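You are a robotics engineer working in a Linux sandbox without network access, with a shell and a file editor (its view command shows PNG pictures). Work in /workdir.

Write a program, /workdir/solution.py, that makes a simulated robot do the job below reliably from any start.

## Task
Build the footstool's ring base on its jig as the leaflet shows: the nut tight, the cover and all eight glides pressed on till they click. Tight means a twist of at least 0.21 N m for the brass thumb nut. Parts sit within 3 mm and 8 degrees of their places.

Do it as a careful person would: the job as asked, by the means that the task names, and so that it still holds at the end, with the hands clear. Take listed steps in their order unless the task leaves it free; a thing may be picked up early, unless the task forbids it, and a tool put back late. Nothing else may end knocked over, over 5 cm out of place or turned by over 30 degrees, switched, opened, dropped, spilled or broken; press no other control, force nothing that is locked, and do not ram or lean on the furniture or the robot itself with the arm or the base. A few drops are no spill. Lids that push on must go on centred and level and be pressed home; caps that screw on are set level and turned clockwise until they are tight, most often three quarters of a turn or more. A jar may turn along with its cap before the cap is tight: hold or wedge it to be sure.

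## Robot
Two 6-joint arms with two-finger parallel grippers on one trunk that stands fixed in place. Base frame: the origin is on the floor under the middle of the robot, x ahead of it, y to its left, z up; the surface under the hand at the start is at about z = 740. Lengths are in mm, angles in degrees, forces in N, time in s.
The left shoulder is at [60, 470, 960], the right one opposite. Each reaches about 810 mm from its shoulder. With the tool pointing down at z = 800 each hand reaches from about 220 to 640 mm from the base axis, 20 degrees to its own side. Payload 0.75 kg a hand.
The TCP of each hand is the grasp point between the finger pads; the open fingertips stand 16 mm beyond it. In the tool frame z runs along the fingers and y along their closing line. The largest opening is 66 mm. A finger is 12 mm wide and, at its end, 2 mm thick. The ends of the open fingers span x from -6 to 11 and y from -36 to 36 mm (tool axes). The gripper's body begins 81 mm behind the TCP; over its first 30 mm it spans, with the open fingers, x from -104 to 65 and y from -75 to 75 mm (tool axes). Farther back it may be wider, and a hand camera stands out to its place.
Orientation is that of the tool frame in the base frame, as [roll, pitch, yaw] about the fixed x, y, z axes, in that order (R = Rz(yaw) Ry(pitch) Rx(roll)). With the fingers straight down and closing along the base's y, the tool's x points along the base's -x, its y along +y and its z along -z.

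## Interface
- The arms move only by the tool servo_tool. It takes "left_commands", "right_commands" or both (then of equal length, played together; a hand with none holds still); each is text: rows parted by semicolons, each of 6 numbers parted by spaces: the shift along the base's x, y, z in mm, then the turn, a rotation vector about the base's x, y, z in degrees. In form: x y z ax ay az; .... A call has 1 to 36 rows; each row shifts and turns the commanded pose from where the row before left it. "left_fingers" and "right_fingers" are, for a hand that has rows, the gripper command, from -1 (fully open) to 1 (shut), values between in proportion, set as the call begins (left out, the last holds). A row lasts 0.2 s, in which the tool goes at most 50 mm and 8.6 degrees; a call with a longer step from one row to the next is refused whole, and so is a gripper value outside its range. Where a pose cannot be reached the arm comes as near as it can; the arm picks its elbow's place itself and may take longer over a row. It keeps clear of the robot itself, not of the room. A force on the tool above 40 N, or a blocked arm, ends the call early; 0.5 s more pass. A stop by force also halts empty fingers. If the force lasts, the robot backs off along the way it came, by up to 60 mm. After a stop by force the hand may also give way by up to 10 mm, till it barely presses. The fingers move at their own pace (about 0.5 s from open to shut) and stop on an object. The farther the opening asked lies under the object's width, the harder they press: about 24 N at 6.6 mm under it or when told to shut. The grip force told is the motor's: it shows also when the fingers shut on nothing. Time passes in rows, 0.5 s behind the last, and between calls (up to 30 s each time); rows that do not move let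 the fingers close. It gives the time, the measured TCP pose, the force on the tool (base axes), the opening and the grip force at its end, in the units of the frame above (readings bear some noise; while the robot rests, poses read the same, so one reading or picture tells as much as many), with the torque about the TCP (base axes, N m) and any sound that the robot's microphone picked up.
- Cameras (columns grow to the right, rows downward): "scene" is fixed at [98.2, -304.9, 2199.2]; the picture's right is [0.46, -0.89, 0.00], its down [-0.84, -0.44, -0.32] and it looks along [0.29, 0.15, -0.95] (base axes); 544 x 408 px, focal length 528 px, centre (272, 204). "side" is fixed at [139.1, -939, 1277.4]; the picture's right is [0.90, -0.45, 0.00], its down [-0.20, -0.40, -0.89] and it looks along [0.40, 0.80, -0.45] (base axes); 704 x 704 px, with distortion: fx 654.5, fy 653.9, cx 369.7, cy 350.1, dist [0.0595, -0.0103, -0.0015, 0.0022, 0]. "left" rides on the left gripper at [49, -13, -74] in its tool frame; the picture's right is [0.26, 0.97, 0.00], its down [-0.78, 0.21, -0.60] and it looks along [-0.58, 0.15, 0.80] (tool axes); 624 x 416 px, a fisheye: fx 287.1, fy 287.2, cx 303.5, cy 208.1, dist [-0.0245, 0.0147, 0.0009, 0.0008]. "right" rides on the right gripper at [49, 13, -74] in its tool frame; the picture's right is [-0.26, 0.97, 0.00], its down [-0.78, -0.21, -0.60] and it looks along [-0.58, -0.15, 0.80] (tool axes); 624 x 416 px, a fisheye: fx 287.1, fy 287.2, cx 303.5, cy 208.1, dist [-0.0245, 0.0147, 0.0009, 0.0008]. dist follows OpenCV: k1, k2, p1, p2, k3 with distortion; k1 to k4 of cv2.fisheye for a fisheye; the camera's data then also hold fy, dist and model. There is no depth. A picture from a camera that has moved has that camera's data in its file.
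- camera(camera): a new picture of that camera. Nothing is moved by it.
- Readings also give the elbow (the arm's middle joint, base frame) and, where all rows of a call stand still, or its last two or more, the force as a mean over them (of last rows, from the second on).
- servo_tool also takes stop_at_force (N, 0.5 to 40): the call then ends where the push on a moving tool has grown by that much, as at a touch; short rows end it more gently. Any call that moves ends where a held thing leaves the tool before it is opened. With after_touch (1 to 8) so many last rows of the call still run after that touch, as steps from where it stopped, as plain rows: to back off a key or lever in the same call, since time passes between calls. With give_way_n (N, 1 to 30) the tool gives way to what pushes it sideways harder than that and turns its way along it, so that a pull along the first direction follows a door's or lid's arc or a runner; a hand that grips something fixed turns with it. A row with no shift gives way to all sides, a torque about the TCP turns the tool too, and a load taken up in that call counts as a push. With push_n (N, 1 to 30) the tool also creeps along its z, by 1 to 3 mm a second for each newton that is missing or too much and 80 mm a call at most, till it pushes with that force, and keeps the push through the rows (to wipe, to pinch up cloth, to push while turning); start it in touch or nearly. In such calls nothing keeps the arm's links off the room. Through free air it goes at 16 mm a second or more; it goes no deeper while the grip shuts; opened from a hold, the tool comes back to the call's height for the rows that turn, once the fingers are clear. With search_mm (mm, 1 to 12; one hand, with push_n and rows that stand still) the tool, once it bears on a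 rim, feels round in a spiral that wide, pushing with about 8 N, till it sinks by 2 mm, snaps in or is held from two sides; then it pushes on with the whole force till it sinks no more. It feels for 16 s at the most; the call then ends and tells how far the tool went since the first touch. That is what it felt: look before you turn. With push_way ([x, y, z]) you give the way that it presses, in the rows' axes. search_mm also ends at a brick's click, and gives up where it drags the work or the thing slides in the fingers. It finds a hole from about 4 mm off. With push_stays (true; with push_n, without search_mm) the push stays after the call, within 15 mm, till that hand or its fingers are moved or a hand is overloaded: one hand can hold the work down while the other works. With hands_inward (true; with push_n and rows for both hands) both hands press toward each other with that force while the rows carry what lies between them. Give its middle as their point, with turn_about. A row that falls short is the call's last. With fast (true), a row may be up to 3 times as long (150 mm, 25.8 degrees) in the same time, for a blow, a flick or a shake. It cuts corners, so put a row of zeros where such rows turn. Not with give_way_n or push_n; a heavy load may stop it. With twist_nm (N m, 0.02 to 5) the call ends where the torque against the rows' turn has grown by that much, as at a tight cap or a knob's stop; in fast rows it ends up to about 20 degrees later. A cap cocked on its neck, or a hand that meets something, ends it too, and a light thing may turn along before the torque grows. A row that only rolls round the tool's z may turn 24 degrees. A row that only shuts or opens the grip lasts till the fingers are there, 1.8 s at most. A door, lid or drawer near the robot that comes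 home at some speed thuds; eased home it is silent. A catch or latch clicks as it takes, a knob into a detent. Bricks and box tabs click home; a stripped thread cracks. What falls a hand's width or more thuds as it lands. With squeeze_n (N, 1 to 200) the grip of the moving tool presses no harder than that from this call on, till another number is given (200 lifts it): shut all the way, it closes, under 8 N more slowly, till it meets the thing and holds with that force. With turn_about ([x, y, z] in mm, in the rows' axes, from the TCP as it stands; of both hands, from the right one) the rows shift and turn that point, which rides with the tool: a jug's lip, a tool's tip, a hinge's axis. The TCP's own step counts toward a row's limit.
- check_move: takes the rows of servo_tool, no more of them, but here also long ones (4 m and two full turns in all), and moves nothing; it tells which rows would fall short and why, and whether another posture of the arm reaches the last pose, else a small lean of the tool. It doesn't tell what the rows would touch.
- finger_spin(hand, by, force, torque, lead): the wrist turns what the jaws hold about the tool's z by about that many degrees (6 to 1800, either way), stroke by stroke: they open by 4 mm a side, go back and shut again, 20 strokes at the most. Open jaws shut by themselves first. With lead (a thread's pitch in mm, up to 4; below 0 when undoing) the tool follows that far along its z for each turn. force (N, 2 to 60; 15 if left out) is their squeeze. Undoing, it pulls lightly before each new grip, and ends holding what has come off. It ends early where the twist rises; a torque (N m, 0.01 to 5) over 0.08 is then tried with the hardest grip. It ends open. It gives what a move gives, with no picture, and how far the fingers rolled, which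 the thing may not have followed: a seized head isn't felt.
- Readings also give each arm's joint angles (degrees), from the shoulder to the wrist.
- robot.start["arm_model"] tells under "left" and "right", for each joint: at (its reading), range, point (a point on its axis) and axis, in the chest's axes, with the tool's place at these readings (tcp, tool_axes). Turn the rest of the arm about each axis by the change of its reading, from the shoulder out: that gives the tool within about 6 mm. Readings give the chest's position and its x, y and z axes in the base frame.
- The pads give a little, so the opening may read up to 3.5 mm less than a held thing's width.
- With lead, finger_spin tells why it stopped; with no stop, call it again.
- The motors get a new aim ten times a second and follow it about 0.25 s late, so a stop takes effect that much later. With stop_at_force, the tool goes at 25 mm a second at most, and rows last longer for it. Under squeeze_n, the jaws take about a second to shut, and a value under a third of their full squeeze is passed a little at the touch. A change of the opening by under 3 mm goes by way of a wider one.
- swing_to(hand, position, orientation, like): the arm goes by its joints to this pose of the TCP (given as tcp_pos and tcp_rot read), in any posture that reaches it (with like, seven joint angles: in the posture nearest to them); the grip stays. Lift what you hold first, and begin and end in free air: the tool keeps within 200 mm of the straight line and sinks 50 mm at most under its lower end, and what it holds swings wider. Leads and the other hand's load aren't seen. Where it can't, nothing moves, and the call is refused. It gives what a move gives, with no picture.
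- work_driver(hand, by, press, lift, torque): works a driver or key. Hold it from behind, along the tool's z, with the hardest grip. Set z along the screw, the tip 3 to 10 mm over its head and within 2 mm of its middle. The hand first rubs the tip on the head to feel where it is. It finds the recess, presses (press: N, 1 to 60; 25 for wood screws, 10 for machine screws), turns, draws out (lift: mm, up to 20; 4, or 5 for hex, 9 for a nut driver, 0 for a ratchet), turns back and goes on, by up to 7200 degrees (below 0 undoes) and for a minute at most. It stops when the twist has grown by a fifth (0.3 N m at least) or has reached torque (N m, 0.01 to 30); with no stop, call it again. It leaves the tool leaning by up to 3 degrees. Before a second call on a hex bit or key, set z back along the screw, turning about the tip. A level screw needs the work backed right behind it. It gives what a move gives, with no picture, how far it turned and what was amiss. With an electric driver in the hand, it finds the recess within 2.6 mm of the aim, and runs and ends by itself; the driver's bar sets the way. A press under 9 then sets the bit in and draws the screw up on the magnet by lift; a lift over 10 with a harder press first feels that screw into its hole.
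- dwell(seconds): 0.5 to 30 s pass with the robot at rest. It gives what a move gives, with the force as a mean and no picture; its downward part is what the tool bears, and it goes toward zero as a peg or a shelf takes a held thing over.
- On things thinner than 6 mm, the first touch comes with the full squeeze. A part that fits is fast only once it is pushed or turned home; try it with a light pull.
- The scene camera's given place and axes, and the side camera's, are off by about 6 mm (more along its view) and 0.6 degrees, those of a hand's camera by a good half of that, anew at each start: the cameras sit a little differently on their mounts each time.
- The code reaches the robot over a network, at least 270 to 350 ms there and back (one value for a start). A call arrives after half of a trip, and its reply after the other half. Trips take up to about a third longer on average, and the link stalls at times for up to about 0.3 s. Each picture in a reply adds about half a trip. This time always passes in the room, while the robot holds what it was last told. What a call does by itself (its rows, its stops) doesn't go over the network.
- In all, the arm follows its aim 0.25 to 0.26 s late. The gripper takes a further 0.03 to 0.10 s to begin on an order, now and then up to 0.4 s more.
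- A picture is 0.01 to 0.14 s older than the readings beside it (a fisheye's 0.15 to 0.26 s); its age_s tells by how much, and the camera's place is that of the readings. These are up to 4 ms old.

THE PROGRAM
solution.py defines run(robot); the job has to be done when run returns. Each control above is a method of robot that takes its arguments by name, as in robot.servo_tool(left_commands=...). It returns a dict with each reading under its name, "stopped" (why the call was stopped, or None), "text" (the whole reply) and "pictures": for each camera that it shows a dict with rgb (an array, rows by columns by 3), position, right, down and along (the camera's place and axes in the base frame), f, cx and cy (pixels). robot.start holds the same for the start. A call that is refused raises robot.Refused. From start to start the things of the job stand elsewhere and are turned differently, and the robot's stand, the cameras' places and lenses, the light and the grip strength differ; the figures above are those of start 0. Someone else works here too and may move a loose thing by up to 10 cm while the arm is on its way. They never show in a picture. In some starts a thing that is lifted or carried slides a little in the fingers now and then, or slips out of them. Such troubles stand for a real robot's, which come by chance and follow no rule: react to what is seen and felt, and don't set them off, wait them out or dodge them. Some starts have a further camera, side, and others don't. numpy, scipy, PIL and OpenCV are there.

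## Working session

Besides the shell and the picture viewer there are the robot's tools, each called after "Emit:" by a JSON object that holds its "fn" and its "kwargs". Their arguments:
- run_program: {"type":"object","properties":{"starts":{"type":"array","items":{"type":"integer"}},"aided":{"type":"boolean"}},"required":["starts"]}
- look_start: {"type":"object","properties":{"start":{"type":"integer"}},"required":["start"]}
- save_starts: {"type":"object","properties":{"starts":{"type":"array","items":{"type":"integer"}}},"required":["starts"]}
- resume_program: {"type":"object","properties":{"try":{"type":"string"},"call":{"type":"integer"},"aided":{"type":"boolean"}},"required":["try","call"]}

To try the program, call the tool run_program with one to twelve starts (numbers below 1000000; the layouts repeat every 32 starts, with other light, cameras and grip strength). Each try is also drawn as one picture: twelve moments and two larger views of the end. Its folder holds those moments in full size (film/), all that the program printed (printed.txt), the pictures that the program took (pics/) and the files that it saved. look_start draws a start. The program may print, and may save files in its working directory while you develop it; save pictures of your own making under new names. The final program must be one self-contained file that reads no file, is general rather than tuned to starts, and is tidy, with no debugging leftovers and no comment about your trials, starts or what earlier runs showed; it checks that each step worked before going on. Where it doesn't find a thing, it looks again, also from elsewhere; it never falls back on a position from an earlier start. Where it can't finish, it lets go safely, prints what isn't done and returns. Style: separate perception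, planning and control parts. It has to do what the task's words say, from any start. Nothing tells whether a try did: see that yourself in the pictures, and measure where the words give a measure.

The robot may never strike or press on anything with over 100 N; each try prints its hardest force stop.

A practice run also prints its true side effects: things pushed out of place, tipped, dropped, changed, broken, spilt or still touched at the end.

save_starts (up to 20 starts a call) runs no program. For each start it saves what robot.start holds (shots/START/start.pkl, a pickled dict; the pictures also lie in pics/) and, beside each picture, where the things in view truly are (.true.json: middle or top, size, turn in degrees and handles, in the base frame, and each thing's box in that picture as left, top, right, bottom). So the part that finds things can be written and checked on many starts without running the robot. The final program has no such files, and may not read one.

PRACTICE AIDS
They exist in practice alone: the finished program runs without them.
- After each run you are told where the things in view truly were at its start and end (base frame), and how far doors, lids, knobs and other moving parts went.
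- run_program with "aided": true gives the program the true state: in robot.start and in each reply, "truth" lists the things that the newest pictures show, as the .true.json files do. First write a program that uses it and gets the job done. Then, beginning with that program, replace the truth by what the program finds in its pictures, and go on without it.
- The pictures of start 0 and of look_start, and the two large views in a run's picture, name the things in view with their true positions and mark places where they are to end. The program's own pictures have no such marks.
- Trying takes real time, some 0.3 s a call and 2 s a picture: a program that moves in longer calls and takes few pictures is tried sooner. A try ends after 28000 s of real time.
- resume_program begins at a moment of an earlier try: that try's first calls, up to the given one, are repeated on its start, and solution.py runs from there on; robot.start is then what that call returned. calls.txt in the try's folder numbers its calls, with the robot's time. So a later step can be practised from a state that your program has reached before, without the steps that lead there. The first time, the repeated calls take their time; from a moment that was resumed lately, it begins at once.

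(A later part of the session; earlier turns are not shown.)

```bash
cd /workdir && cat src/o_hands.py src/p_job.py
```

```text
# ======================================================================================
# Control: handling the parts
# ======================================================================================

class Hands:
    """Picks parts up, passes them on, sets them down and presses them home."""

    def __init__(self, arms, eyes):
        self.arms, self.eyes, self.bench = arms, eyes, arms.bench

    def withdraw(self, arm, opening):
        """Opens the fingers a little and draws the hand back."""
        arm.let_go(opening)
        arm.move(backed_off(arm.tool, STAND_OFF))

    def carry(self, part, seats):
        """Takes a part one step on its way to one of the seats. Returns the arm and the place."""
        arm = self.arms.holder(part)
        if arm is None and not part.sure:
            self.eyes.inspect(part)
        way = Way(part, seats, self.bench, self.arms.linkages)
        part.sure = False
        arm = arm or self.pick(part, way)
        for _ in range(4):
            stop = way.next_stop(arm.side, arm.grasp)
            if isinstance(stop, Seat):
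                self.put(arm, way, stop)
                return arm, stop
            if stop is None:
                break
            arm = self.hand_over(arm, stop)
        self.lay_down(arm)
        raise Trouble(f"the {part.shape.name} lay badly in the hand")

    def pick(self, part, way):
        pick = way.first_grasp()
        if pick is None:
            raise OutOfReach(f"no hand gets at the {part.shape.name}")
        if not pick.leads_on and tilt_of(part.frame) < 30 and part.failures % 2 == 0:
            raise NoRoom(f"there is no way to pass the {part.shape.name} on")
        arm = self.arms.by_side[pick.side]
        self.arms.travel_to(arm, backed_off(pick.tool(part), STAND_OFF),
                            opening=pick.opening_to_look(part, way.obstacles))
        picture = self.eyes.look(arm)
        self.eyes.confirm(part, picture)
        if pick.is_tight(part, way.obstacles):
            self.eyes.check_boards(part, picture)
            way.obstacles = Obstacles(self.bench.things(part))
            pick = way.first_grasp(like=pick) or pick
        self.grip(arm, part, pick.tool(part), pick.opening, pick.width)
        arm.load, arm.grasp = part, pick.grasp
        arm.move(shifted(arm.tool, pick.lift(part, way.obstacles)), 9)
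        return arm

    def grip(self, arm, thing, tool, opening, width):
        """Brings the open fingers round a thing, shuts them, and checks by their width."""
        def short():
            return (tool - arm.tool)[:3, 3] @ tool[:3, 2]

        arm.send([arm.aim], opening)
        arm.line_up(tool, -tool[:3, 2], (20, 13), within=1.8 if opening > width + 9 else 1)
        arm.move(backed_off(tool, 6), 5)
        if norm(step_between(arm.tool, backed_off(tool, 6))[:3]) < 5:
            arm.move(tool, 3, free=False)
            if short() > 2.5:
                arm.push(2.5)
                arm.relax()
        if short() < 3.5:
            arm.shut()
            if abs(arm.width - width) < 3:
                return
        self.withdraw(arm, opening)
        raise Trouble(f"the fingers missed the {thing.shape.name}")

    def put(self, arm, way, seat):
        """Looks at the part and its seat from close by, lowers it in and lets go."""
        part = arm.load
        tool = way.release(arm.side, arm.grasp, seat)[1]
        self.arms.travel_to(arm, way.lookout(arm.side, arm.grasp, tool, seat))
        picture = self.eyes.look(arm)
        if not self.eyes.check_grasp(arm, picture) and seat.depth and part.failures < 3:
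            self.lay_down(arm)
            raise Trouble(f"it couldn't be seen how the {part.shape.name} lay in the hand")
        if seat.depth:
            self.eyes.check_seat(seat, picture)
        tool = way.release_from(arm.q, arm.side, arm.grasp, seat)
        if tool is None:
            raise Trouble(f"the {part.shape.name} has turned in the fingers")
        if seat.depth:
            self.insert(arm, tool, seat.depth)
        else:
            arm.line_up(tool, UP, (10, 5), within=3)
            arm.move(shifted(tool, -0.5 * UP), 3, free=False)
        if part.shape is GLIDE and seat.depth:
            self.press_till_click(arm, part, (4, 7, 10))
        self.withdraw(arm, way.grasps.opening)

    def insert(self, arm, tool, depth):
        """Lowers the held part into its seat, feeling for it if the part stands on top."""
        def height():
            return 0 if arm.load.clicked else arm.tool[2, 3] - tool[2, 3]

        def lower(goal):
            arm.move(shifted(goal, -UP), 3, free=False)
            if height() > 1:
                arm.push(2.5)

        arm.load.clicked = False
        arm.line_up(tool, UP, depth + vec(12, 7, 3))
        lower(tool)
        if height() > min(3, depth / 2):
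            rim = height()
            arm.line_up(tool, UP, depth + vec(9, 4))
            arm.move(shifted(tool, UP * (rim - 0.5)), 3, free=False)
            arm.feel_for_hole()
            if height() > 1:
                lower(shifted(arm.tool, -UP * height()))
        if height() > 3:
            arm.move(shifted(arm.tool, UP * max(depth + 8 - height(), 8)), 6)
            raise Trouble(f"the {arm.load.shape.name} didn't go into its seat")

    @staticmethod
    def press_till_click(arm, part, forces):
        for force in forces:
            if not part.clicked:
                arm.push(force)

    def press_home(self, part):
        """Presses on a cap's top with shut fingertips till it clicks."""
        top = apply(part.frame, UP * part.shape.height)
        side, tool = best_poke(top, self.arms.linkages, Obstacles(self.bench.things(part)))
        arm = self.arms.by_side[side]
        self.arms.travel_to(arm, shifted(tool, 25 * UP), opening=0)
        arm.line_up(tool, UP, (12, 5), within=1.5)
        arm.move(shifted(tool, -UP), 2, free=False)
        self.press_till_click(arm, part, (4, 8, 12, 17))
        arm.relax()
        arm.move(shifted(arm.tool, 28 * UP))

    def hand_over(self, giver, handover):
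        part, taker = giver.load, self.arms.other(giver)
        self.arms.travel_to(giver, handover.tool)
        planned = part.frame
        self.eyes.check_grasp(giver, self.eyes.look(giver))
        if norm(step_between(planned @ handover.grasp, part.frame @ handover.grasp)) > 10:
            raise Trouble(f"the {part.shape.name} has turned in the fingers")
        self.arms.travel_to(taker, backed_off(part.frame @ handover.grasp, 45), alone=False)
        picture, others = self.eyes.look(taker), [Thing(HAND, giver.tool)]
        found = track(part, Doubt(pose(part.middle), 3, 3, 3, 1.5, 1.5, 1.5), [picture], others)
        if found.share < 0.4:
            raise Trouble(f"the {taker.side} hand didn't see the {part.shape.name}")
        opening = grasps_of(part.shape).opening
        self.grip(taker, part, found.frame @ handover.grasp, opening, handover.width)
        taker.load, taker.grasp = part, handover.grasp
        self.withdraw(giver, opening)
        self.arms.park(giver)
        return taker

    def lay_down(self, arm):
        """Lowers the held part onto a free spot, however it lies in the hand, and lets go."""
        part = arm.load
        tool = drop_off(part, arm.grasp, arm.linkage, self.bench)
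        self.arms.travel_to(arm, shifted(tool, 25 * UP))
        arm.move(tool, 5, free=False)
        self.withdraw(arm, grasps_of(part.shape).opening)

    def slide_jig(self, angle, goal):
        """Takes the jig by its ring at an angle, and slides it to the goal."""
        jig = self.bench.jig
        side, grasp = ring_grasp(angle, goal, self.bench, self.arms.linkages)
        arm = self.arms.by_side[side]
        self.arms.travel_to(arm, backed_off(jig.frame @ grasp, STAND_OFF + 15))
        self.eyes.check_seat(Seat(jig, grasp), self.eyes.look(arm))
        self.grip(arm, jig, jig.frame @ grasp, RING_OPENING, RING_WIDTH)
        start, way = arm.tool, (goal - jig.frame)[:3, 3] * (1, 1, 0)
        try:
            arm.drag(way)
        finally:
            arm.relax()
            self.bench.slide_jig((arm.tool - start)[:3, 3] * (1, 1, 0))
            self.withdraw(arm, RING_OPENING)
        self.eyes.find_jig_again()


class NutRunner:
    """Screws the nut down with an upright hand, stroke by stroke."""

    TIGHT, WANTED = 0.21, 0.27  # N m
    STROKE = 140  # degrees to either side of the wrist's middle
    TRAVEL = 360 * (THREAD_START - NUT_SEAT) / THREAD_PITCH

    def __init__(self, hands):
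        self.hands, self.hub = hands, hands.bench.fitted_part(HUB)
        self.arm = hands.arms.nearest(self.hub.middle)
        self.turned, self.idle_twists = 0, []

    def tool(self, spin, turned):
        height = np.interp(turned, (0, self.TRAVEL), (THREAD_START, NUT_SEAT))
        middle = apply(self.hub.frame, UP * (height + NUT.height / 2))
        outward, reach = self.arm.linkage.outward(middle), self.arm.linkage.reach(middle)
        lean = level(outward - 90) * MOST_LEAN * ramp(reach, UPRIGHT_REACH, LEANING_REACH)
        return turning(lean, middle) @ pinch(middle, outward - spin, 0, 3.5) @ pose(0.5 * EX)

    def spin(self):
        return self.arm.q[5] * self.arm.linkage.sign

    def twist(self):
        return abs(self.arm.reading("ft_torque")[2])

    def take_hold(self):
        """Turns the open hand back over the nut, and grips it."""
        arm, goal = self.arm, self.tool(-self.STROKE, self.turned)
        spins = np.arange(self.spin(), -self.STROKE, -8.2)[1:]
        tools = [shifted(self.tool(spin, self.turned), 7 * UP) for spin in [*spins, -self.STROKE]]
        arm.follow(arm.linkage.joints(np.array(tools)))
        arm.line_up(goal, UP, (3, 0), within=1.4)
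        arm.shut()
        if abs(arm.width - GRIP_WIDTHS[NUT][0]) > 3:
            raise Trouble("the fingers missed the nut")

    def stroke(self):
        """Turns clockwise. Tells whether the nut ran freely all the way."""
        arm, start = self.arm, self.spin()
        tools = [self.tool(turn - self.STROKE, self.turned + turn)
                 for turn in np.linspace(0, 2 * self.STROKE - 10, 34)[1:]]
        free = arm.follow(arm.linkage.joints(np.array(tools)), free=False, twist_nm=0.13)
        self.turned += self.spin() - start
        if free:
            self.idle_twists.append(self.twist())
        return free

    def tighten(self):
        """Turns on in small steps. Returns the greatest twist beyond that of free running."""
        arm, start, most = self.arm, self.spin(), 0
        idle = np.median(self.idle_twists or [0.13])
        for _ in range(30):
            if most >= self.WANTED or self.spin() > min(start + 30, 165):
                break
            arm.send([arm.aim @ turning(UP * (1.5 if most < 0.1 else 0.7))] * 2)
            most = max(most, self.twist() - idle)
        self.turned += self.spin() - start
        return most

    def run(self):
        """Returns the twist at which the nut was left."""
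        arm, eyes = self.arm, self.hands.eyes
        start = arm.linkage.joints(self.tool(-self.STROKE, self.turned), nearest=True)
        self.hands.arms.travel(arm, raised(arm.linkage, start, self.tool(0, 0)[2, 3] + 35))
        eyes.check_seat(Seat(self.hub, pose(UP * NUT_SEAT)), eyes.look(arm))
        arm.move(shifted(self.tool(-self.STROKE, self.turned), 8 * UP), opening=NUT_OPENING)
        twists = []
        try:
            for _ in range(12):
                self.take_hold()
                if not self.stroke():
                    twists.append(self.tighten())
                    if twists[-1] >= self.WANTED or len(twists) == 3:
                        break
                arm.let_go(NUT_OPENING)
        finally:
            arm.let_go(NUT_OPENING)
            self.hands.arms.travel(arm, raised(arm.linkage, arm.q, arm.tool[2, 3] + 40))
        return max(twists, default=0)
# ======================================================================================
# The job
# ======================================================================================

class Job:
    """Goes through the leaflet's steps, checking each and trying again where it failed."""

    TRIES = 9

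    def __init__(self, robot):
        self.robot, self.arms = robot, Arms(robot)
        self.eyes = Eyes(robot, self.arms)
        self.bench = self.hands = self.nut_runner = None
        self.searches, self.stock, self.looked_over = 0, sum(PARTS.values()), set()

    def steps(self):
        def fitting(shape, text):
            return [(text, functools.partial(self.fit, shape))] * PARTS[shape]

        return [("finding the jig and the parts", self.begin),
                ("bringing the jig within reach", self.draw_jig_near),
                *fitting(HUB, "the hub into its nest"),
                *fitting(LEG, "a leg onto its pins"),
                ("a check of the legs", functools.partial(self.look_over, LEG)),
                *fitting(DISC, "the clamp disc onto the stud"),
                ("the nut onto the stud and tight", self.fasten_nut),
                *fitting(COVER, "the cover pressed on"),
                *fitting(GLIDE, "a glide pressed on"),
                ("a check of the cover and the glides", functools.partial(self.look_over, *CAPS))]

    def persist(self, step):
        """Repeats a step until it tells that it is done."""
        trouble = Trouble("it took too many moves")
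        for _ in range(self.TRIES):
            try:
                if any(step() for _ in range(6)):
                    return
            except (Trouble, self.robot.Refused) as latest:
                trouble = latest
        raise Trouble(trouble)

    def begin(self):
        self.eyes.get_bearings()
        self.bench, self.hands = self.arms.bench, Hands(self.arms, self.eyes)
        return True

    def draw_jig_near(self):
        middle = self.bench.jig.middle
        if self.arms.nearest(middle).linkage.reach(middle) < LEANING_REACH:
            return True
        self.pull_jig(middle, UPRIGHT_REACH)
        return False

    def pull_jig(self, point, reach, *stuck):
        """Slides the jig till a point of it is within reach, or first moves a part aside."""
        pull = plan_pull(self.bench, self.arms.linkages, point, reach)
        if pull is None:
            raise Trouble("the jig can't come near enough")
        waiting = [arm.load for arm in self.arms if arm.load]
        waiting += [part for part in pull.in_the_way if part not in stuck and part.failures < 3]
        if waiting:
            places = places_aside(waiting[0], self.bench, self.arms.linkages, Thing(JIG, pull.goal))
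            self.carry(waiting[0], places)
        else:
            self.hands.slide_jig(pull.angle, pull.goal)

    def make_way_to(self, part):
        """Draws the jig nearer if a part that twice couldn't be got at lies on it or close by."""
        if part.failures > 1 and norm(part.middle - self.bench.jig.middle) < 260:
            reach = self.arms.nearest(part.middle).linkage.reach(part.middle)
            self.pull_jig(part.middle, reach - 35, part)

    def make_room_for(self, part):
        """Clears a spot where a part can pass from one arm to the other."""
        for _ in range(4):
            move = plan_clearing(part, self.bench, self.arms.linkages)
            if move and move[1]:
                self.carry(*move)

    def return_jig(self):
        bench = self.bench
        if bench is None or norm((bench.jig.frame - bench.home)[:2, 3]) < 25:
            return True
        way = apply(inverse(bench.jig.frame), bench.home[:3, 3])
        self.hands.slide_jig(heading(-way), bench.home)
        return False

    def carry(self, part, seats):
        try:
            return self.hands.carry(part, seats)
        except Trouble:
            part.failures += 1
            raise

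    def next_part(self, shape):
        """The part in a hand, else the loose part of this shape that is easiest to take."""
        for arm in self.arms:
            if arm.load and arm.load.failures % 3 == 2:
                self.hands.lay_down(arm)
            elif arm.load:
                return arm.load
        bench = self.bench
        if (len(bench.loose + bench.fitted) < self.stock
                or all(part.failures % 5 == 4 for part in bench.loose if part.shape is shape)):
            self.searches += 1
            self.eyes.search_bench(self.searches)
            self.stock = len(bench.loose + bench.fitted)
        parts = [part for part in bench.loose if part.shape is shape]
        if not parts:
            raise Trouble(f"no loose {shape.name} was found")
        return min(parts, key=lambda part: awkwardness(part, bench))

    def fit(self, shape):
        part, seats = self.next_part(shape), free_seats(shape, self.bench)
        seat = None if self.arms.holder(part) else seat_at(part, seats)
        if not (seat and (part.clicked or self.eyes.review(part, seat))):
            try:
                arm, seat = self.carry(part, seats)
            except OutOfReach:
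                self.make_way_to(part)
                raise
            except NoRoom:
                self.make_room_for(part)
                raise
            if seat not in seats:
                part.rests += 1
                part.failures += part.rests > 2
                return False
            arm.let_go(WIDEST)
            if not self.eyes.sits_right(part, seat, self.eyes.look(arm)) and not part.clicked:
                part.failures += 1
                raise Trouble(f"the {shape.name} doesn't sit right")
        if shape in CAPS and not part.clicked:
            self.hands.press_home(part)
            if not part.clicked:
                self.carry(part, seats)
                raise Trouble(f"the {shape.name} didn't click")
        part.frame = seated(part, seat)
        self.bench.mark_fitted(part)
        return True

    def look_over(self, *shapes):
        """Checks the fitted parts of these shapes, and fits anew what has come out."""
        if shapes not in self.looked_over:
            parts = [part for part in self.bench.fitted if part.shape in shapes]
            gone = self.eyes.displaced(parts)
            self.looked_over.add(shapes)
            for part in parts:
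                if part in gone or (part.shape in CAPS and not part.clicked):
                    part.clicked = False
                    self.bench.mark_loose(part)
        for shape in shapes:
            if self.bench.missing(shape):
                self.fit(shape)
                return False
        return True

    def fasten_nut(self):
        if self.bench.missing(NUT):
            if self.fit(NUT):
                self.nut_runner = NutRunner(self.hands)
            return False
        runner, nut = self.nut_runner, self.bench.fitted_part(NUT)
        try:
            twist = runner.run()
        except Trouble:
            if runner.turned < 360 and self.eyes.displaced([nut]):
                self.bench.mark_loose(nut)
            raise
        seat = Seat(runner.hub, pose(UP * NUT_SEAT))
        down = (self.eyes.sits_right(nut, seat, self.eyes.look(runner.arm))
                or self.eyes.review(nut, seat))
        nut.frame = seat.frame
        if not down:
            raise Trouble("the nut didn't run down")
        if twist < runner.TIGHT:
            raise Trouble(f"the nut took only {twist:.2f} N m")
        return True

    def empty_hands(self):
        for arm in self.arms:
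            if arm.load:
                self.hands.lay_down(arm)
        return True

    def clear_hands(self):
        self.arms.park(*self.arms)
        return True

    def finish(self):
        """Leaves the bench in order, however far the job has got."""
        for text, step in (("the held part laid down", self.empty_hands),
                           ("the jig back in its place", self.return_jig),
                           ("the hands clear", self.clear_hands)):
            try:
                self.persist(step)
            except Trouble as trouble:
                print(f"Not done: {text}, as {trouble}.")


def run(robot):
    job = Job(robot)
    steps = job.steps()
    try:
        while steps:
            job.persist(steps[0][1])
            del steps[0]
    except Trouble as trouble:
        print(f"Stopped, as {trouble}. Not done: {'; '.join(text for text, _ in steps)}.")
    else:
        print("The ring base is built.")
    finally:
        job.finish()
```

```bash
cd /workdir && cat src/m_arm.py src/g_bench.py src/k_seats.py
```

```text
# ======================================================================================
# Control: the arms
# ======================================================================================

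class Arm:
    """Moves one arm along joint paths, leading each joint by its sag and its friction's slack."""

    GIVE = vec(0.73, 0.225, 0.2, 0.6, 0.48, 3.0)  # degrees for each N m
    SAG = vec(0, 2.7, 1.9, 4.3, 2.7, 3.2)  # degrees for each metre of the hand's lever
    SLACK = vec(0.25, 0.02, 0.16, 0.08, 0.05, 0.26)  # degrees, without load
    LOAD_SLACK = vec(0, 0.53, 0.37, 0.2, 0.7, 0)  # more, for each degree of sag
    MAX_ROWS = 36
    MAX_LEAD = 75  # mm; the robot drops a command that lies much farther off the tool

    def __init__(self, robot, side, listener):
        self.robot, self.side, self.listener = robot, side, listener
        self.nominal = self.linkage = Linkage(side)
        self.load = self.grasp = None  # the part in the hand, and the tool's pose in its frame
        self.take(robot.start)
        self.forget_aim()

    def take(self, reply):
        self.reply = reply
        turn = Rotation.from_euler("xyz", self.reading("tcp_rot"), degrees=True)
        self.q = self.nominal.joints(pose(self.reading("tcp_pos"), turn.as_matrix()), nearest=True)
        if self.load:
            self.load.frame = self.tool @ inverse(self.grasp)
        self.listener(self, str(reply.get("heard", "")))

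    def reading(self, name):
        return np.array(self.reply[f"{self.side}_{name}"], float)

    @property
    def tool(self):
        return self.linkage.tool(self.q)

    @property
    def width(self):
        return float(self.reading("width"))

    @property
    def flipped(self):
        return self.reading("joint angles")[5] < 0

    def send(self, aims, opening=None, **options):
        """Plays commanded poses, one a row. Tells whether no option's stop has cut them short."""
        asked_to_stop = bool(options)
        if opening is not None:
            options[f"{self.side}_fingers"] = float(np.clip(1 - 2 * opening / WIDEST, -1, 1))
        rows = []
        for start, end in zip([self.aim] + aims, aims):
            step = step_between(start, end)
            count = int(max(norm(step[:3]) / 49, norm(step[3:]) / 8.5)) + 1
            rows += [np.round(step / count, 3)] * count
        for first in range(0, len(rows), self.MAX_ROWS):
            left_out = self.play(rows[first:first + self.MAX_ROWS], options)
            stopped = self.reply["stopped"]
            if self.load and self.width < 5:
                dropped, self.load = self.load, None
                raise Trouble(f"the {dropped.shape.name} slipped out of the fingers")
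            if stopped and asked_to_stop and "limit" not in stopped:
                return False
            if stopped or left_out > 20:
                raise Trouble(f"the {self.side} arm was {stopped or 'at the end of its reach'}")
        return True

    def play(self, rows, options):
        """Makes one call, keeping track of the commanded pose. Returns how far that fell short."""
        text = ";".join(" ".join(f"{value:.3f}" for value in row) for row in rows)
        self.take(self.robot.servo_tool(**{f"{self.side}_commands": text}, **options))
        aims = list(itertools.accumulate([self.aim] + rows, nudged))
        self.aim = aims[-1]
        notes = "".join(str(note) for name, note in self.reply.items() if "out of reach" in name)
        short = re.search(r"row (\d+).*?short by ([\d.]+) mm", notes)
        if self.reply["stopped"] or (notes and not short):
            self.forget_aim()
        elif short:
            row = int(short[1])
            self.aim = shifted(aims[row], -float(short[2]) * unit(rows[row - 1][:3]))
        return norm(step_between(self.aim, aims[-1]))

    def unflip(self, joints):
        """Takes a wrist that has turned over back to these joint angles."""
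        goal = self.nominal.tool(joints)
        angles = Rotation.from_matrix(goal[:3, :3]).as_euler("xyz", degrees=True)
        self.take(self.robot.swing_to(
            hand=self.side, position=goal[:3, 3].tolist(), orientation=angles.tolist(),
            like=np.insert(joints, 2, 0).tolist()))
        self.forget_aim()

    def torques(self, joints, point, force):
        """The joints' torques for a force at a point of the tool."""
        point = apply(self.nominal.tool(joints), point)
        return force @ np.degrees(self.nominal.jacobian(joints, point)[:3]) / 1000

    def command(self, joints, sense=0):
        """The command under which the joints, each turning in its sense, come to these angles."""
        sag = self.SAG * self.torques(joints, (8, 0, -95), UP)
        return joints + sag + sense * (self.SLACK + self.LOAD_SLACK * abs(sag))

    def forget_aim(self):
        self.aim = self.nominal.tool(self.command(self.q))

    def follow(self, path, free=True, **options):
        """Runs along a joint path and eases to a halt; `free` says that it ends in free air."""
        if not np.isfinite(path).all():
            raise Trouble(f"the {self.side} arm doesn't reach that far")
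        *path, end = [self.q] + list(path)
        while abs(end - path[-1]) @ self.linkage.SWEEP > 8:
            path.append(end + 0.35 * (path[-1] - end))
        aims, rest, sense = [], self.q, np.zeros(6)
        for joints in path[1:] + [end, end]:
            moves = abs(joints - rest) * self.linkage.SWEEP > 0.45
            sense = np.where(moves, np.sign(joints - rest), sense)
            rest = np.where(moves, joints, rest)
            aims.append(self.nominal.tool(self.command(rest, sense)))
        done = self.send(aims, **options)
        if done and free:
            self.aim = self.nominal.tool(self.command(rest, sense) + 0.75 * (self.q - rest))
        return done

    def line(self, goal, pace):
        """The joint path on which the tool goes straight, `pace` mm a row."""
        step = step_between(self.tool, goal)
        count = int(max(norm(step[:3]) / pace, norm(step[3:]) / 6)) + 1
        tools = [nudged(self.tool, step * (k + 1) / count) for k in range(count)]
        return self.linkage.joints(np.array(tools))

    def move(self, goal, pace=12, **options):
        self.follow(self.line(goal, pace), **options)

    def line_up(self, goal, back, gaps, within=1.2):
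        """Comes up to a pose in stages, `gaps` mm off in the direction `back`, and onto its line."""
        for gap in gaps:
            self.move(shifted(goal, gap * back))
        for _ in range(3):
            miss = (self.tool - goal)[:3, 3]
            if norm(np.cross(miss, back)) < within:
                break
            self.move(shifted(goal, np.clip(miss @ back, gaps[-1] - 1, gaps[-1] + 1) * back))

    def shut(self):
        self.send([self.aim] * 3, 0)

    def let_go(self, opening):
        self.load = None
        self.send([self.aim] * 3, opening)

    def bear(self, joints, force, shares):
        """Eases into the command under which the tool, at these joint angles, exerts a force."""
        beyond = self.GIVE * self.torques(joints, (PAD_MIDDLE, 0, FINGERTIP - 4), force)
        command = self.command(joints, np.clip(8 * beyond, -1, 1)) + beyond
        here = self.nominal.tool(self.q)
        lead = step_between(here, self.nominal.tool(command))
        step = step_between(self.aim, nudged(here, lead / max(norm(lead[:3]) / self.MAX_LEAD, 1)))
        self.send([nudged(self.aim, step * share) for share in shares])

    def push(self, force):
        """Presses down with this force, beyond the joints' friction, from where the tool rests."""
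        self.bear(self.q, -force * UP, (0.35, 0.7, 1, 1))

    def drag(self, way):
        """Takes the tool along a way against friction, building up the force that this needs."""
        start, along, force = self.tool, unit(way), np.zeros(3)
        for _ in range(60):
            gone = (self.tool - start)[:3, 3] @ along
            if gone > norm(way) - 2 or norm(force) > 31:
                break
            ahead = shifted(start, along * min(gone + 8, norm(way)))
            self.bear(self.linkage.joints(ahead, nearest=True), force, (0.5, 1))
            lag = (ahead - self.tool)[:3, 3]
            force += 0.15 * lag + 0.35 * (lag @ along) * (along + 0.1 * UP)

    def feel_for_hole(self):
        """Lets the robot slide the held part round on a rim till it sinks."""
        self.send([self.aim] * 2, push_n=4, push_way=[0, 0, -1], search_mm=5)
        self.forget_aim()

    def relax(self):
        """Takes the command back to where the tool is."""
        rest = self.nominal.tool(self.command(self.q))
        self.send([nudged(self.aim, step_between(self.aim, rest) / 2), rest])


class Arms:
    """Moves either arm about the bench, with the other one out of the way."""

    def __init__(self, robot):
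        self.bench = None
        self.by_side = {side: Arm(robot, side, self.hear) for side in Calibration.SIDES}

    def __iter__(self):
        return iter(self.by_side.values())

    @property
    def linkages(self):
        return {arm.side: arm.linkage for arm in self}

    def other(self, arm):
        return next(other for other in self if other is not arm)

    def nearest(self, point):
        return min(self, key=lambda arm: arm.linkage.reach(point))

    def holder(self, part):
        return next((arm for arm in self if arm.load is part), None)

    def hear(self, arm, sounds):
        """Puts a snap, or the pop that undoes it, down to the cap that is nearest to the hand."""
        caps = [part for part in self.bench.things() if part.shape in CAPS] if self.bench else []
        if caps and ("snap" in sounds or "pop" in sounds):
            nearest = min(caps, key=lambda part: norm(part.middle - arm.tool[:3, 3]))
            nearest.clicked = sounds.rfind("snap") > sounds.rfind("pop")

    def travel(self, arm, joints, alone=True, opening=WIDEST):
        """Takes an arm to these joint angles. An empty hand opens on the way."""
        other = self.other(arm)
        if alone:
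            self.park(other)
        if arm.flipped:
            arm.follow(np.linspace(arm.q, raised(arm.linkage, arm.q, TABLE + 260), 12)[1:])
            arm.unflip(PARKED)
        if arm.load:
            balls = laden_balls(arm.load.shape, arm.grasp, round(arm.width))
        else:
            balls = hand_balls(opening)
        things = (self.bench.things(arm.load) if self.bench else []) + [Thing(HAND, other.tool)]
        path = route(arm.linkage, arm.q, joints, balls, Obstacles(things))
        if path is None:
            raise Trouble(f"the {arm.side} arm has no clear way")
        arm.follow(path, opening=None if arm.load else opening)

    def travel_to(self, arm, tool, **options):
        joints = arm.linkage.joints(tool)
        if not np.isfinite(joints).all():
            raise Trouble(f"the {arm.side} arm doesn't reach that far")
        self.travel(arm, joints, **options)

    def park(self, *arms):
        for arm in arms:
            if abs(arm.q - PARKED).max() > 4:
                self.travel(arm, PARKED, alone=False)
class Bench:
    """What stands where. `home` is the jig's own place."""

    FIXTURES = {TRAY: (-15, -305, 0), RACK: (-25, 300, 0), LEAFLET: (225, 10, 0)}

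    def __init__(self, home):
        self.home, self.jig = home, Thing(JIG, home)
        self.fixtures, self.fitted, self.loose = [self.jig, Thing(CLUTTER, home)], [], []

    def things(self, *without):
        return [thing for thing in self.fixtures + self.fitted + self.loose if thing not in without]

    def fitted_part(self, shape):
        return next(part for part in self.fitted if part.shape is shape)

    def missing(self, shape):
        return PARTS[shape] - sum(part.shape is shape for part in self.fitted)

    def mark_fitted(self, part):
        self.loose.remove(part)
        self.fitted.append(part)

    def mark_loose(self, part):
        self.fitted.remove(part)
        self.loose.append(part)

    def move_jig(self, frame):
        move = frame @ inverse(self.jig.frame)
        for thing in [self.jig] + self.fitted:
            thing.frame = move @ thing.frame

    def slide_jig(self, shift):
        """Shifts the jig together with the loose parts that lie on it."""
        for part in self.loose:
            beyond = abs(apply(inverse(self.jig.frame), part.middle)[:2]).max() - PLATE_HALF
            part.frame = shifted(part.frame, shift * (beyond < 0))
            part.sure &= beyond > part.shape.extent
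        self.move_jig(shifted(self.jig.frame, shift))

    def margin(self, points):
        """How far points lie inside the bench's edge."""
        x, y, _ = np.moveaxis(apply(inverse(self.home), points), -1, 0)
        return 200 - np.hypot(np.minimum(x + 18, 0), y - np.clip(y, -350, 440))

    def add_colours(self, picture):
        """Gives a picture its colour maps, taking the bare bench for white."""
        x, y = np.mgrid[-200:440:12, -540:640:12]
        points = apply(self.home, np.c_[x.ravel(), y.ravel(), 0 * x.ravel()])
        points = points[self.margin(points) > 10]
        pixels = picture.pixels(points[np.argsort(norm(points - picture.eye))])
        bare = sample(picture.free & ~picture.covered(self.fixtures), pixels, cv2.INTER_NEAREST) > 0
        if bare.sum() > 20:
            white = np.median(sample(picture.logs, pixels[bare][:600]), 0)
        else:
            white = np.percentile(picture.logs[picture.free > 0], 90, 0)
        picture.maps = colour_maps(picture, white)
        return picture

    def take_stock(self, pictures):
        """Finds the fixtures and all loose parts afresh."""
        del self.fixtures[2:], self.loose[:]
        self.find_fixtures(pictures)
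        self.find_parts([self.add_colours(picture) for picture in pictures])

    def find_fixtures(self, pictures):
        for shape, place in self.FIXTURES.items():
            frame = find_fixture(shape, apply(self.home, place), pictures, self.fixtures)
            if frame is None and shape is LEAFLET:
                frame = self.home @ pose(place)  # keeps the hands out of the space behind the jig
            if frame is not None:
                self.fixtures.append(Thing(shape, frame))

    def find_parts(self, pictures, shapes=PARTS):
        """Adds the parts that the pictures show and that aren't known yet."""
        wanted = {shape: self.missing(shape) - sum(part.shape is shape for part in self.loose)
                  for shape in shapes}
        found = Finder(pictures, self).find(wanted, self.loose)
        self.loose += found
        return found
# ======================================================================================
# Planning: the seats of the parts, and where the jig has to stand
# ======================================================================================

LEG_TOP = FLANGE_TOP + 10
NUT_SEAT = LEG_TOP + DISC.height
THREAD_START, THREAD_PITCH = STUD_TOP - 4, 1.25
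UPRIGHT_REACH = 580  # from a shoulder, with the fingers straight down over the stud
LEANING_REACH, MOST_LEAN = 598, 3.3  # the same, with the fingers leaning by so many degrees
JIG_FOOTING = 131  # from the bench's edge to the jig's middle, for its feet to stay on the bench


def free_seats(shape, bench):
    """The seats on the jig that still lack a part of this shape."""
    jig = bench.jig
    if shape is HUB:
        seats = [Seat(jig, pose(UP * PLATE_TOP), 11)]
    elif shape is GLIDE:
        seats = [Seat(jig, pose(level(angle) * RING_RADIUS + UP * (RING_TOP + 11)), 8)
                 for angle in range(0, 360, 45)]
    elif shape is LEG:
        seats = [leg_seat(angle, bench) for angle in range(45, 360, 90)]
    else:
        height = {DISC: LEG_TOP, NUT: THREAD_START, COVER: NUT_SEAT + 1}[shape]
        seats = [Seat(bench.fitted_part(HUB), pose(UP * height), STUD_TOP + 1 - height)]
    taken = [part.frame[:3, 3] for part in bench.fitted if part.shape is shape]
    return [seat for seat in seats if all(norm(seat.frame[:3, 3] - place) > 14 for place in taken)]


def leg_seat(angle, bench):
    """From the hub's pin to the ring's long pin at this angle."""
    hub = inverse(bench.jig.frame) @ bench.fitted_part(HUB).frame
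    twist = wrap(heading(hub[:3, 0]), 90)
    inner = hub[:3, 3] * (1, 1, 0) + level(angle + twist) * HUB_PINS
    span = level(angle) * RING_RADIUS - inner
    origin = inner + unit(span) * (norm(span) - LEG_SPAN) / 2 + UP * (PLATE_TOP + FLANGE_TOP)
    return Seat(bench.jig, pose(origin, rot(UP * heading(span))), PIN_TOP - RING_TOP)


def misfit(part, seat):
    """How far a part is off its seat at worst: sideways and upward."""
    ends = [(0, 0, 5), (LEG_SPAN, 0, 45)] if part.shape is LEG else [(0, 0, 0)]
    offsets = apply(inverse(seat.frame) @ part.frame, ends) - ends
    return norm(offsets[:, :2]).max(), offsets[:, 2].max()


def seat_at(part, seats):
    """The one of the seats in or on which a part seems to lie, or None."""
    return next((seat for seat in seats if np.abs(misfit(part, seat)).max() < 7), None)


def seated(part, seat):
    """The pose of a part that lies level in its seat. Only the hub's play there matters."""
    if part.shape is not HUB:
        return seat.frame
    local = inverse(seat.frame) @ part.frame
    return seat.frame @ pose(np.clip(local[:3, 3], -1, 1) * (1, 1, 0), rot(UP * heading(local[:3, 0])))


@dataclass
class Pull:
    """A slide of the jig by the ring's point at `angle`, and the parts in its way."""
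    angle: float
    goal: np.ndarray
    in_the_way: list


def plan_pull(bench, linkages, point, reach):
    """The least slide of the jig that brings a point about so near to a shoulder, or None."""
    def gap(frame, thing):
        points = apply(inverse(frame) @ thing.frame, thing.shape.dots)
        return abs(points[:, :2]).max(1) - PLATE_HALF

    def pushes(frame, thing, room):
        return gap(frame, thing).min() < min(room, gap(jig, thing).min() - 0.5)

    jig, options = bench.jig.frame, []
    boards = [thing for thing in bench.fixtures if thing.shape in (TRAY, RACK)]
    outside = [part for part in bench.loose if gap(jig, part).mean() > 0]
    for angle in (152, 156, 160, 165, 170, 175, 180, 185, 190, 194, 198):
        in_the_way = [part for part in outside if gap(jig, part).min() < -4]
        lever = min(arm.reach(jig[:3, 3]) * abs(sind(angle - arm.outward(jig[:3, 3])))
                    for arm in linkages.values())
        for length in range(12, 110, 3):
            goal = jig @ pose(level(angle) * length)
            if bench.margin(goal[:3, 3]) < JIG_FOOTING:
                break
            in_the_way = in_the_way + [part for part in outside
                                       if part not in in_the_way and pushes(goal, part, 6)]
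            beyond = [arm.reach(point + (goal - jig)[:3, 3]) - reach for arm in linkages.values()]
            if min(beyond) < 14:
                cost = ((length / 10) ** 2 + sum(part.shape.extent / 2 for part in in_the_way)
                        + 200 * sum(pushes(goal, board, 3) for board in boards)
                        + 5 * max(min(beyond), 0) + max(beyond[0] - 8, 0) + max(lever - 330, 0))
                options.append((cost, Pull(angle, goal, in_the_way)))
    return min(options, key=lambda option: option[0], default=(0, None))[1]


def places_aside(part, bench, linkages, *coming):
    """Resting places for a part beside the jig, and clear of things that are to come."""
    obstacles = Obstacles(bench.things(part) + list(coming))
    places = resting_places(part, bench, linkages, obstacles)
    return [place for place in places
            if floor_under(apply(place.frame, [part.shape.middle]), obstacles.things) < TABLE + 10]


def plan_clearing(part, bench, linkages):
    """A part that crowds the spot where both arms would reach this one, and places for it."""
    fixed = Obstacles(bench.things(*bench.loose))
    spot = min(free_spots(np.zeros((1, 3)), HUB.radius + 8, 9, bench, linkages, fixed),
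               key=lambda at: (at[2] > TABLE + 10, max(arm.reach(at) for arm in linkages.values())))
    others = [other for other in bench.loose if other is not part]
    nearest = min(others, key=lambda other: norm(other.middle - spot), default=None)
    if nearest is None or norm(nearest.middle - spot) > 70:
        return None
    return nearest, [place for place in places_aside(nearest, bench, linkages)
                     if norm(place.frame[:3, 3] - spot) > 110]
```

```bash
cd /workdir && cat d_trace.py sp.py sim.py tt.sh ed.py build.py
```

```text
import pickle,time,traceback,copy
np.set_printoptions(precision=1,suppress=True,linewidth=200)
_NAMES={'stool leg':LEG,'stool hub':HUB,'clamp disc':DISC,'brass thumb nut':NUT,'hub cover':COVER,'ring glide':GLIDE}
_SH={s.name:s for s in(JIG,CLUTTER,TRAY,RACK,LEAFLET,*PARTS)}
_LOG=open('trace.txt','w');_JL=open('log.pkl','wb');_print=print;_S={'n':0,'pics':0,'truth':None,'tr':[]}
def log(*a):_print(_S['n'],*a,file=_LOG,flush=True)
class _R:
    def __init__(s,r):s.r=r;s.start=r.start;s.Refused=r.Refused
    def __getattr__(s,name):
        def f(**k):
            r=getattr(s.r,name)(**k);_S['n']+=1
            if name!='camera':pickle.dump((_S['n'],k,{x:y for x,y in r.items() if x not in('pictures','text','truth')},{a.side:(a.aim,0,0) for a in _S['job'].arms}),_JL);_JL.flush()
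            if name=='camera':_S['truth']=r.get('truth');_S['pics']+=1;_S['data']=r['pictures'][k['camera']]
            elif r.get('heard') or r['stopped'] or any('reach' in x for x in r):log('   !!',r.get('heard'),r['stopped'],[(x,r[x]) for x in r if 'reach' in x])
            return r
        return f
def _truth(part):
    B=_S['job'].arms.bench;T=[t for t in _S['truth'] or [] if _NAMES.get(t['name']) is part.shape]
    if not T or _S.get('J') is None:return ''
    c=apply(inverse(B.home),part.middle)+_S['J'];t=min(T,key=lambda t:norm(t['centre']-c));return f"| true {vec(*t['centre'])-_S['J']} t{t['tilt']} y{t['yaw']} err {c-t['centre']} tilt {tilt_of(part.frame):.0f}"
def _rel(p):return apply(inverse(_S['job'].arms.bench.home),p)
def _state():
    j=_S['job'];B=j.arms.bench;P=lambda L:[(t.shape.name,t.frame,t.sure) for t in L]
    return dict(home=B.home,fix=P(B.fixtures),fitted=P(B.fitted),loose=P(B.loose),mounts=j.eyes.mounts,J=_S.get('J'),step=_S.get('step'),
      arms={a.side:(a.linkage.errors,0,a.q,a.width,B.loose.index(a.load) if a.load else None,a.grasp,a.aim,0) for a in j.arms})
def _wrap(cls,name,before=None,after=None):
    f=getattr(cls,name)
    def g(*a,**k):
        m=before(*a,**k) if before else None
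        try:r=f(*a,**k)
        except Trouble as t:
            if not hasattr(t,'told'):t.told=1;log('TROUBLE',name,t);_S['tr'].append(f"{_S['n']}:{t}"[:70])
            raise
        if after:after(r,m,*a,**k)
        return r
    setattr(cls,name,g)
_track=track
def track(thing,doubt,pictures,others):
    f=_track(thing,doubt,pictures,others);log('    track',thing.shape.name,f'{f.share:.2f} {f.detail:.2f} n{f.count}',step_between(np.eye(4),inverse(doubt.about)@f.frame@inverse(thing.frame)@doubt.about));return f
_identify=identify
def identify(g,p,o):
    f=_identify(g,p,o)
    if _S['job'].bench:log('    identify',g.shape.name,len(p),f'{f.share:.2f} {f.detail:.2f} n{f.count}',_rel(apply(f.frame,g.shape.middle)),round(tilt_of(f.frame)))
    return f
def _shot(r,m,e,arm):
    d=dict(_S['data']);d['rgb']=cv2.imencode('.png',d['rgb'])[1];pickle.dump((arm.side,d,_S['truth'],_state()),open(f"s{_S['n']:04d}.pkl",'wb'))
    for t in _S['truth'] or []:
        if t['name']=='clamp disc' and _S.get('J') is None:_S['J']=vec(*t['centre'])+(-83,355,-19)
_wrap(Eyes,'shot',None,_shot)
_wrap(Eyes,'get_bearings',None,lambda r,m,e:log('bearings',e.bench.home[:3,3],len(e.bench.fixtures),[(t.shape.name[:3],*map(int,_rel(t.middle)),round(tilt_of(t.frame)),int(t.sure)) for t in e.bench.loose]))
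_wrap(Eyes,'inspect',None,lambda r,m,e,p:log('  inspected',_truth(p)))
_wrap(Eyes,'confirm',None,lambda r,m,e,p,a:log('  confirmed',_truth(p)))
_wrap(Eyes,'search_bench',lambda e,t:log('SEARCH'),lambda r,m,e,t:log([(t.shape.name[:3],*map(int,_rel(t.middle)),round(tilt_of(t.frame)),int(t.sure)) for t in e.bench.loose]))
_wrap(Eyes,'check_grasp',None,lambda r,m,e,a,p:log('  in hand',r,_truth(a.load)))
_wrap(Eyes,'sits_right',None,lambda r,m,e,p,s,pic:log('  sits',r,vec(*misfit(p,s),tilt_of(p.frame)),_truth(p)))
_wrap(Eyes,'find_jig_again',None,lambda r,m,e:log('  jig at',step_between(e.bench.home,e.bench.jig.frame)))
_wrap(Hands,'carry',lambda h,p,s:log('CARRY',p.shape.name,_rel(p.middle),round(tilt_of(p.frame)),p.sure))
_wrap(Hands,'grip',lambda h,a,s,t,o,w:log('  grip',a.side,s.shape.name,round(180-tilt_of(t)),o,w,a.linkage.joints(t).round()),lambda r,m,h,a,s,t,o,w:log('  gripped',a.width,a.reading('finger_force'),step_between(t,a.tool)))
_wrap(Hands,'put',lambda h,a,w,s:log('  put',a.side,_rel(s.frame[:3,3]),round(tilt_of(s.frame)),s.depth))
_wrap(Hands,'insert',lambda h,a,t,d:_S.update(goal=t),lambda r,m,h,a,t,d:(log('  inserted',step_between(t,a.tool),round(180-tilt_of(t)),a.q.round()),_S.update(goal=None)))
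_wrap(Hands,'press_home',lambda h,p:log('  press home'),lambda r,m,h,p:log('  pressed',p.clicked))
_wrap(Hands,'hand_over',lambda h,g,o:log('  hand over',g.side,g.linkage.joints(o.tool).round()))
_wrap(Hands,'lay_down',lambda h,a:log('  lay down'))
_wrap(Hands,'withdraw',lambda h,a,o:_S.update(goal=None))
_wrap(Hands,'slide_jig',lambda h,a,g:log('SLIDE',a,_rel(g[:3,3])))
_wrap(Arm,'feel_for_hole',lambda a:a.tool,lambda r,m,a:(log('    felt',step_between(m,a.tool),{k:v for k,v in a.reply.items() if not k.startswith(('left_','right_','chest','pic','text','truth'))}),_S['tr'].append(f"{_S['n']}:felt")))
_wrap(Arm,'push',None,lambda r,m,a,f:log('    push',f,a.tool[:3,3],a.reading('contact_force')))
_wrap(Arm,'move',None,lambda r,m,a,g,*x,**k:_S.get('goal') is not None and log('    at',step_between(_S['goal'],a.tool)[:3],'aim',step_between(_S['goal'],g)[:3],a.reading('contact_force')))
_wrap(NutRunner,'stroke',None,lambda r,m,n:log('  stroke',r,round(n.turned),n.twist(),n.arm.width,n.arm.reading('contact_force'),step_between(n.tool(n.spin(),n.turned),n.arm.tool)))
_wrap(NutRunner,'tighten',None,lambda r,m,n:(log('  tighten',round(r,2),round(n.turned),n.arm.width),_S.update(nut=(round(float(r),2),round(n.turned)))))
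for _n in('fit','fasten_nut','draw_jig_near','return_jig','look_over','begin'):_wrap(Job,_n)
_wrap(Eyes,'review',lambda e,p,s:log('  REVIEW',p.shape.name),lambda r,m,e,p,s:log('  reviewed',r))
_wrap(Eyes,'displaced',lambda e,p:log('  LOOK OVER'),lambda r,m,e,p:(log('  displaced',[x.shape.name for x in r]),r and _S['tr'].append(f"{_S['n']}:displaced {len(r)}")))
_wrap(Eyes,'check_boards',lambda e,p,pic:log('  tight'))
def _restore(job,d):
    T=lambda L:[Thing(_SH[n],f,s) for n,f,s in L];B=Bench(d['home']);B.fixtures=T(d['fix']);B.jig=B.fixtures[0];B.fitted=T(d['fitted']);B.loose=T(d['loose']);_S['J']=d['J']
    for t in B.fitted:t.clicked=True
    job.arms.bench=job.bench=B;job.eyes.mounts=d['mounts'];job.hands=Hands(job.arms,job.eyes)
    for a in job.arms:e,_,q,w,l,g,a.aim,_=d['arms'][a.side];a.linkage=Linkage(a.side,e)
def run(robot):
    job=_S['job']=Job(_R(robot));steps=job.steps();first=0;t0=time.process_time();cfg=eval(open('/workdir/cfg.txt').read())
    if robot.start['time']>0:d=pickle.load(open(cfg['resume'],'rb'));_restore(job,d);first=d['step'];_S['n']=int(cfg['resume'][-8:-4])
    Job.TRIES=cfg.get('tries',9)
    try:
        for k in range(first,min(len(steps),cfg.get('stop',99))):
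            _S['step']=k
            if k:pickle.dump(_state(),open(f"step{k:02d}_{_S['n']:04d}.pkl",'wb'))
            if k in cfg.get('exp',{}):exec(open('/workdir/'+cfg['exp'][k]).read(),{**globals(),'job':job,'B':job.bench,'A':job.arms,'cfg':cfg})
            log('STEP',k,steps[k][0]);job.persist(steps[k][1])
        _print('DONE',end=' ')
    except Trouble as t:_print('GAVE UP at',k,end=' ')
    except Exception:_print(traceback.format_exc()[-700:]);log(traceback.format_exc())
    _S['step']=20;pickle.dump(_state(),open(f"step20_{_S['n']:04d}.pkl",'wb'));job.finish();_print(_S['n'],'calls',_S['pics'],'pics',round(time.process_time()-t0),'cpu',_S.get('nut'),_S['tr'][:12])
from core import *
import pickle,sys,glob,os
from dv import mont
np.set_printoptions(precision=2,suppress=True,linewidth=200)
SH={s.name:s for s in(JIG,CLUTTER,TRAY,RACK,LEAFLET,*PARTS)}
NAMES={'stool leg':LEG,'stool hub':HUB,'clamp disc':DISC,'brass thumb nut':NUT,'hub cover':COVER,'ring glide':GLIDE}
class Snap:
    def __init__(s,run,start=None,n=None):
        s.file=run if start is None else f'runs/{run:03d}_start{start}/s{n:04d}.pkl'
        s.side,d,s.truth,st=pickle.load(open(s.file,'rb'));s.st=st;s.d=d
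        T=lambda L:[Thing(SH[n],f,u) for n,f,u in L];B=s.B=Bench(st['home']);B.fixtures=T(st['fix']);B.jig=B.fixtures[0];B.fitted=T(st['fitted']);B.loose=T(st['loose'])
        s.links={k:Linkage(k,v[0]) for k,v in st['arms'].items()}
        e,_,s.q,s.w,l,s.grasp,*_=st['arms'][s.side];s.K=s.links[s.side];s.load=None if l is None else B.loose[l];s.tool=s.K.tool(s.q)
    def pic(s):
        d=dict(s.d);d['rgb']=cv2.imdecode(d['rgb'],1)
        return s.B.add_colours(Shot(s.side,s.q,s.w,Picture(d)).develop(s.st['mounts'][s.side],s.K))
    def true(s,part):
        T=[t for t in s.truth if NAMES.get(t['name']) is part.shape]
        if not T:return None,None
        P=[apply(s.B.home,vec(*t['centre'])-s.st['J']) for t in T];k=norm(np.array(P)-part.middle).argmin();return P[k],T[k]
def view(pic,things,at,half=80,size=480,others=()):
    c=pic.pixels(at);k=size/2/half;M=np.array([[k,0,size/2-k*c[0]],[0,k,size/2-k*c[1]]])
    im=cv2.warpAffine(pic.rgb,M,(size,size),flags=cv2.INTER_CUBIC)
    for t,col in zip(things,itertools.cycle(((255,0,0),(0,255,0),(0,255,255),(255,0,255)))):
        o=Outline(t,pic,others)
        for p in pic.pixels(apply(t.frame,o.points)):cv2.circle(im,tuple(np.round((M@np.r_[p,1])*16).astype(int)),14,col,-1,cv2.LINE_AA,4)
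    return im
def sheet(ims,cols=3,out='v/a.png'):
    ims=ims+[ims[0]*0]*(-len(ims)%cols);cv2.imwrite(out,np.vstack([np.hstack(ims[i:i+cols]) for i in range(0,len(ims),cols)])[...,::-1])
def LOG(run,start):
    f=open(f'runs/{run:03d}_start{start}/log.pkl','rb');out={}
    while 1:
        try:n,k,r,a=pickle.load(f);out[n]=(k,r,a)
        except EOFError:return out
def Q(r,side):return Linkage(side).joints(pose(r[side+'_tcp_pos'],Rotation.from_euler('xyz',r[side+'_tcp_rot'],degrees=True).as_matrix()),True)
from sp import *
import time
def state(run,start,step):
    st=pickle.load(open(glob.glob(f'runs/{run:03d}_start{start}/step{step:02d}_*')[0],'rb'))
    T=lambda L:[Thing(SH[n],f,u) for n,f,u,*_ in L];B=Bench(st['home']);B.fixtures=T(st['fix']);B.jig=B.fixtures[0];B.fitted=T(st['fitted']);B.loose=T(st['loose'])
    return B,{k:Linkage(k,v[0]) for k,v in st['arms'].items()}
def tell(x,B,K,seats):
    w=Way(x,seats,B,K);p=w.first_grasp()
    if p is None:return 'NOGRASP'
    T=p.tool(x);k=K[p.side];out=f'{p.side[0]}{180-tilt_of(T):.0f} o{p.opening:.0f}/{p.aside} gap{w.obstacles.gaps(T[None],hand_balls(p.opening),9)[0]:.1f}'
    if route(k,PARKED,k.joints(backed_off(T,35)),hand_balls(p.opening_to_look(x,w.obstacles)),Obstacles(B.things())) is None:out+=' NOWAYIN'
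    if route(k,k.joints(shifted(T,p.lift(x,w.obstacles))),PARKED,laden_balls(x.shape,p.grasp,p.width),w.obstacles) is None:out+=' NOWAYOUT'
    st=w.next_stop(p.side,p.grasp)
    return out+(' NOSTOP' if st is None else ' seat' if st in seats else ' hand' if isinstance(st,Handover) else f' rest{tilt_of(st.frame):.0f}')
if __name__=='__main__':
  for a in sys.argv[1:]:
    B,K=state(*map(int,a.split('/')),1);hub=[x for x in B.loose if x.shape is HUB][0];B.loose.remove(hub);hub.frame=free_seats(HUB,B)[0].frame;B.fitted.append(hub)
    for x in B.loose:
        if x.shape is LEG:t=time.time();print(a,apply(inverse(B.home),x.middle).round(),round(tilt_of(x.frame)),tell(x,B,K,free_seats(LEG,B)),f'{time.time()-t:.1f}s')
#!/bin/bash
# tt.sh run start from to
awk -v a=$3 -v b=$4 '$1>=a && $1<=b' /workdir/runs/$(printf %03d $1)_start$2/trace.txt | cut -c1-${5:-170} | sed 's/  */ /g; s/\[ /[/g'
def sub(f,a,b,n=1):
    f=f if '/' in f or f.startswith(('d_s','det','dv')) else 'src/'+f
    s=open(f).read();assert s.count(a)>=1,(f,a);assert n!=1 or s.count(a)==1,(f,a,s.count(a));open(f,'w').write(s.replace(a,b))
def between(f,a,b,new):
    f=f if '/' in f else 'src/'+f
    s=open(f).read();i=s.index(a);j=len(s) if b is None else s.index(b,i+1);open(f,'w').write(s[:i]+new+s[j:])
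import glob,sys
def text(): return ''.join(open(f).read().rstrip('\n')+'\n\n\n' for f in sorted(glob.glob('/workdir/src/[a-z]_*.py'))).rstrip('\n')+'\n'
if __name__=='__main__':
    open('/workdir/core.py','w').write(text())
    if len(sys.argv)>1: open('/workdir/solution.py','w').write(text()+('' if sys.argv[1]=='final' else '\n\n'+open(sys.argv[1]).read()))
```

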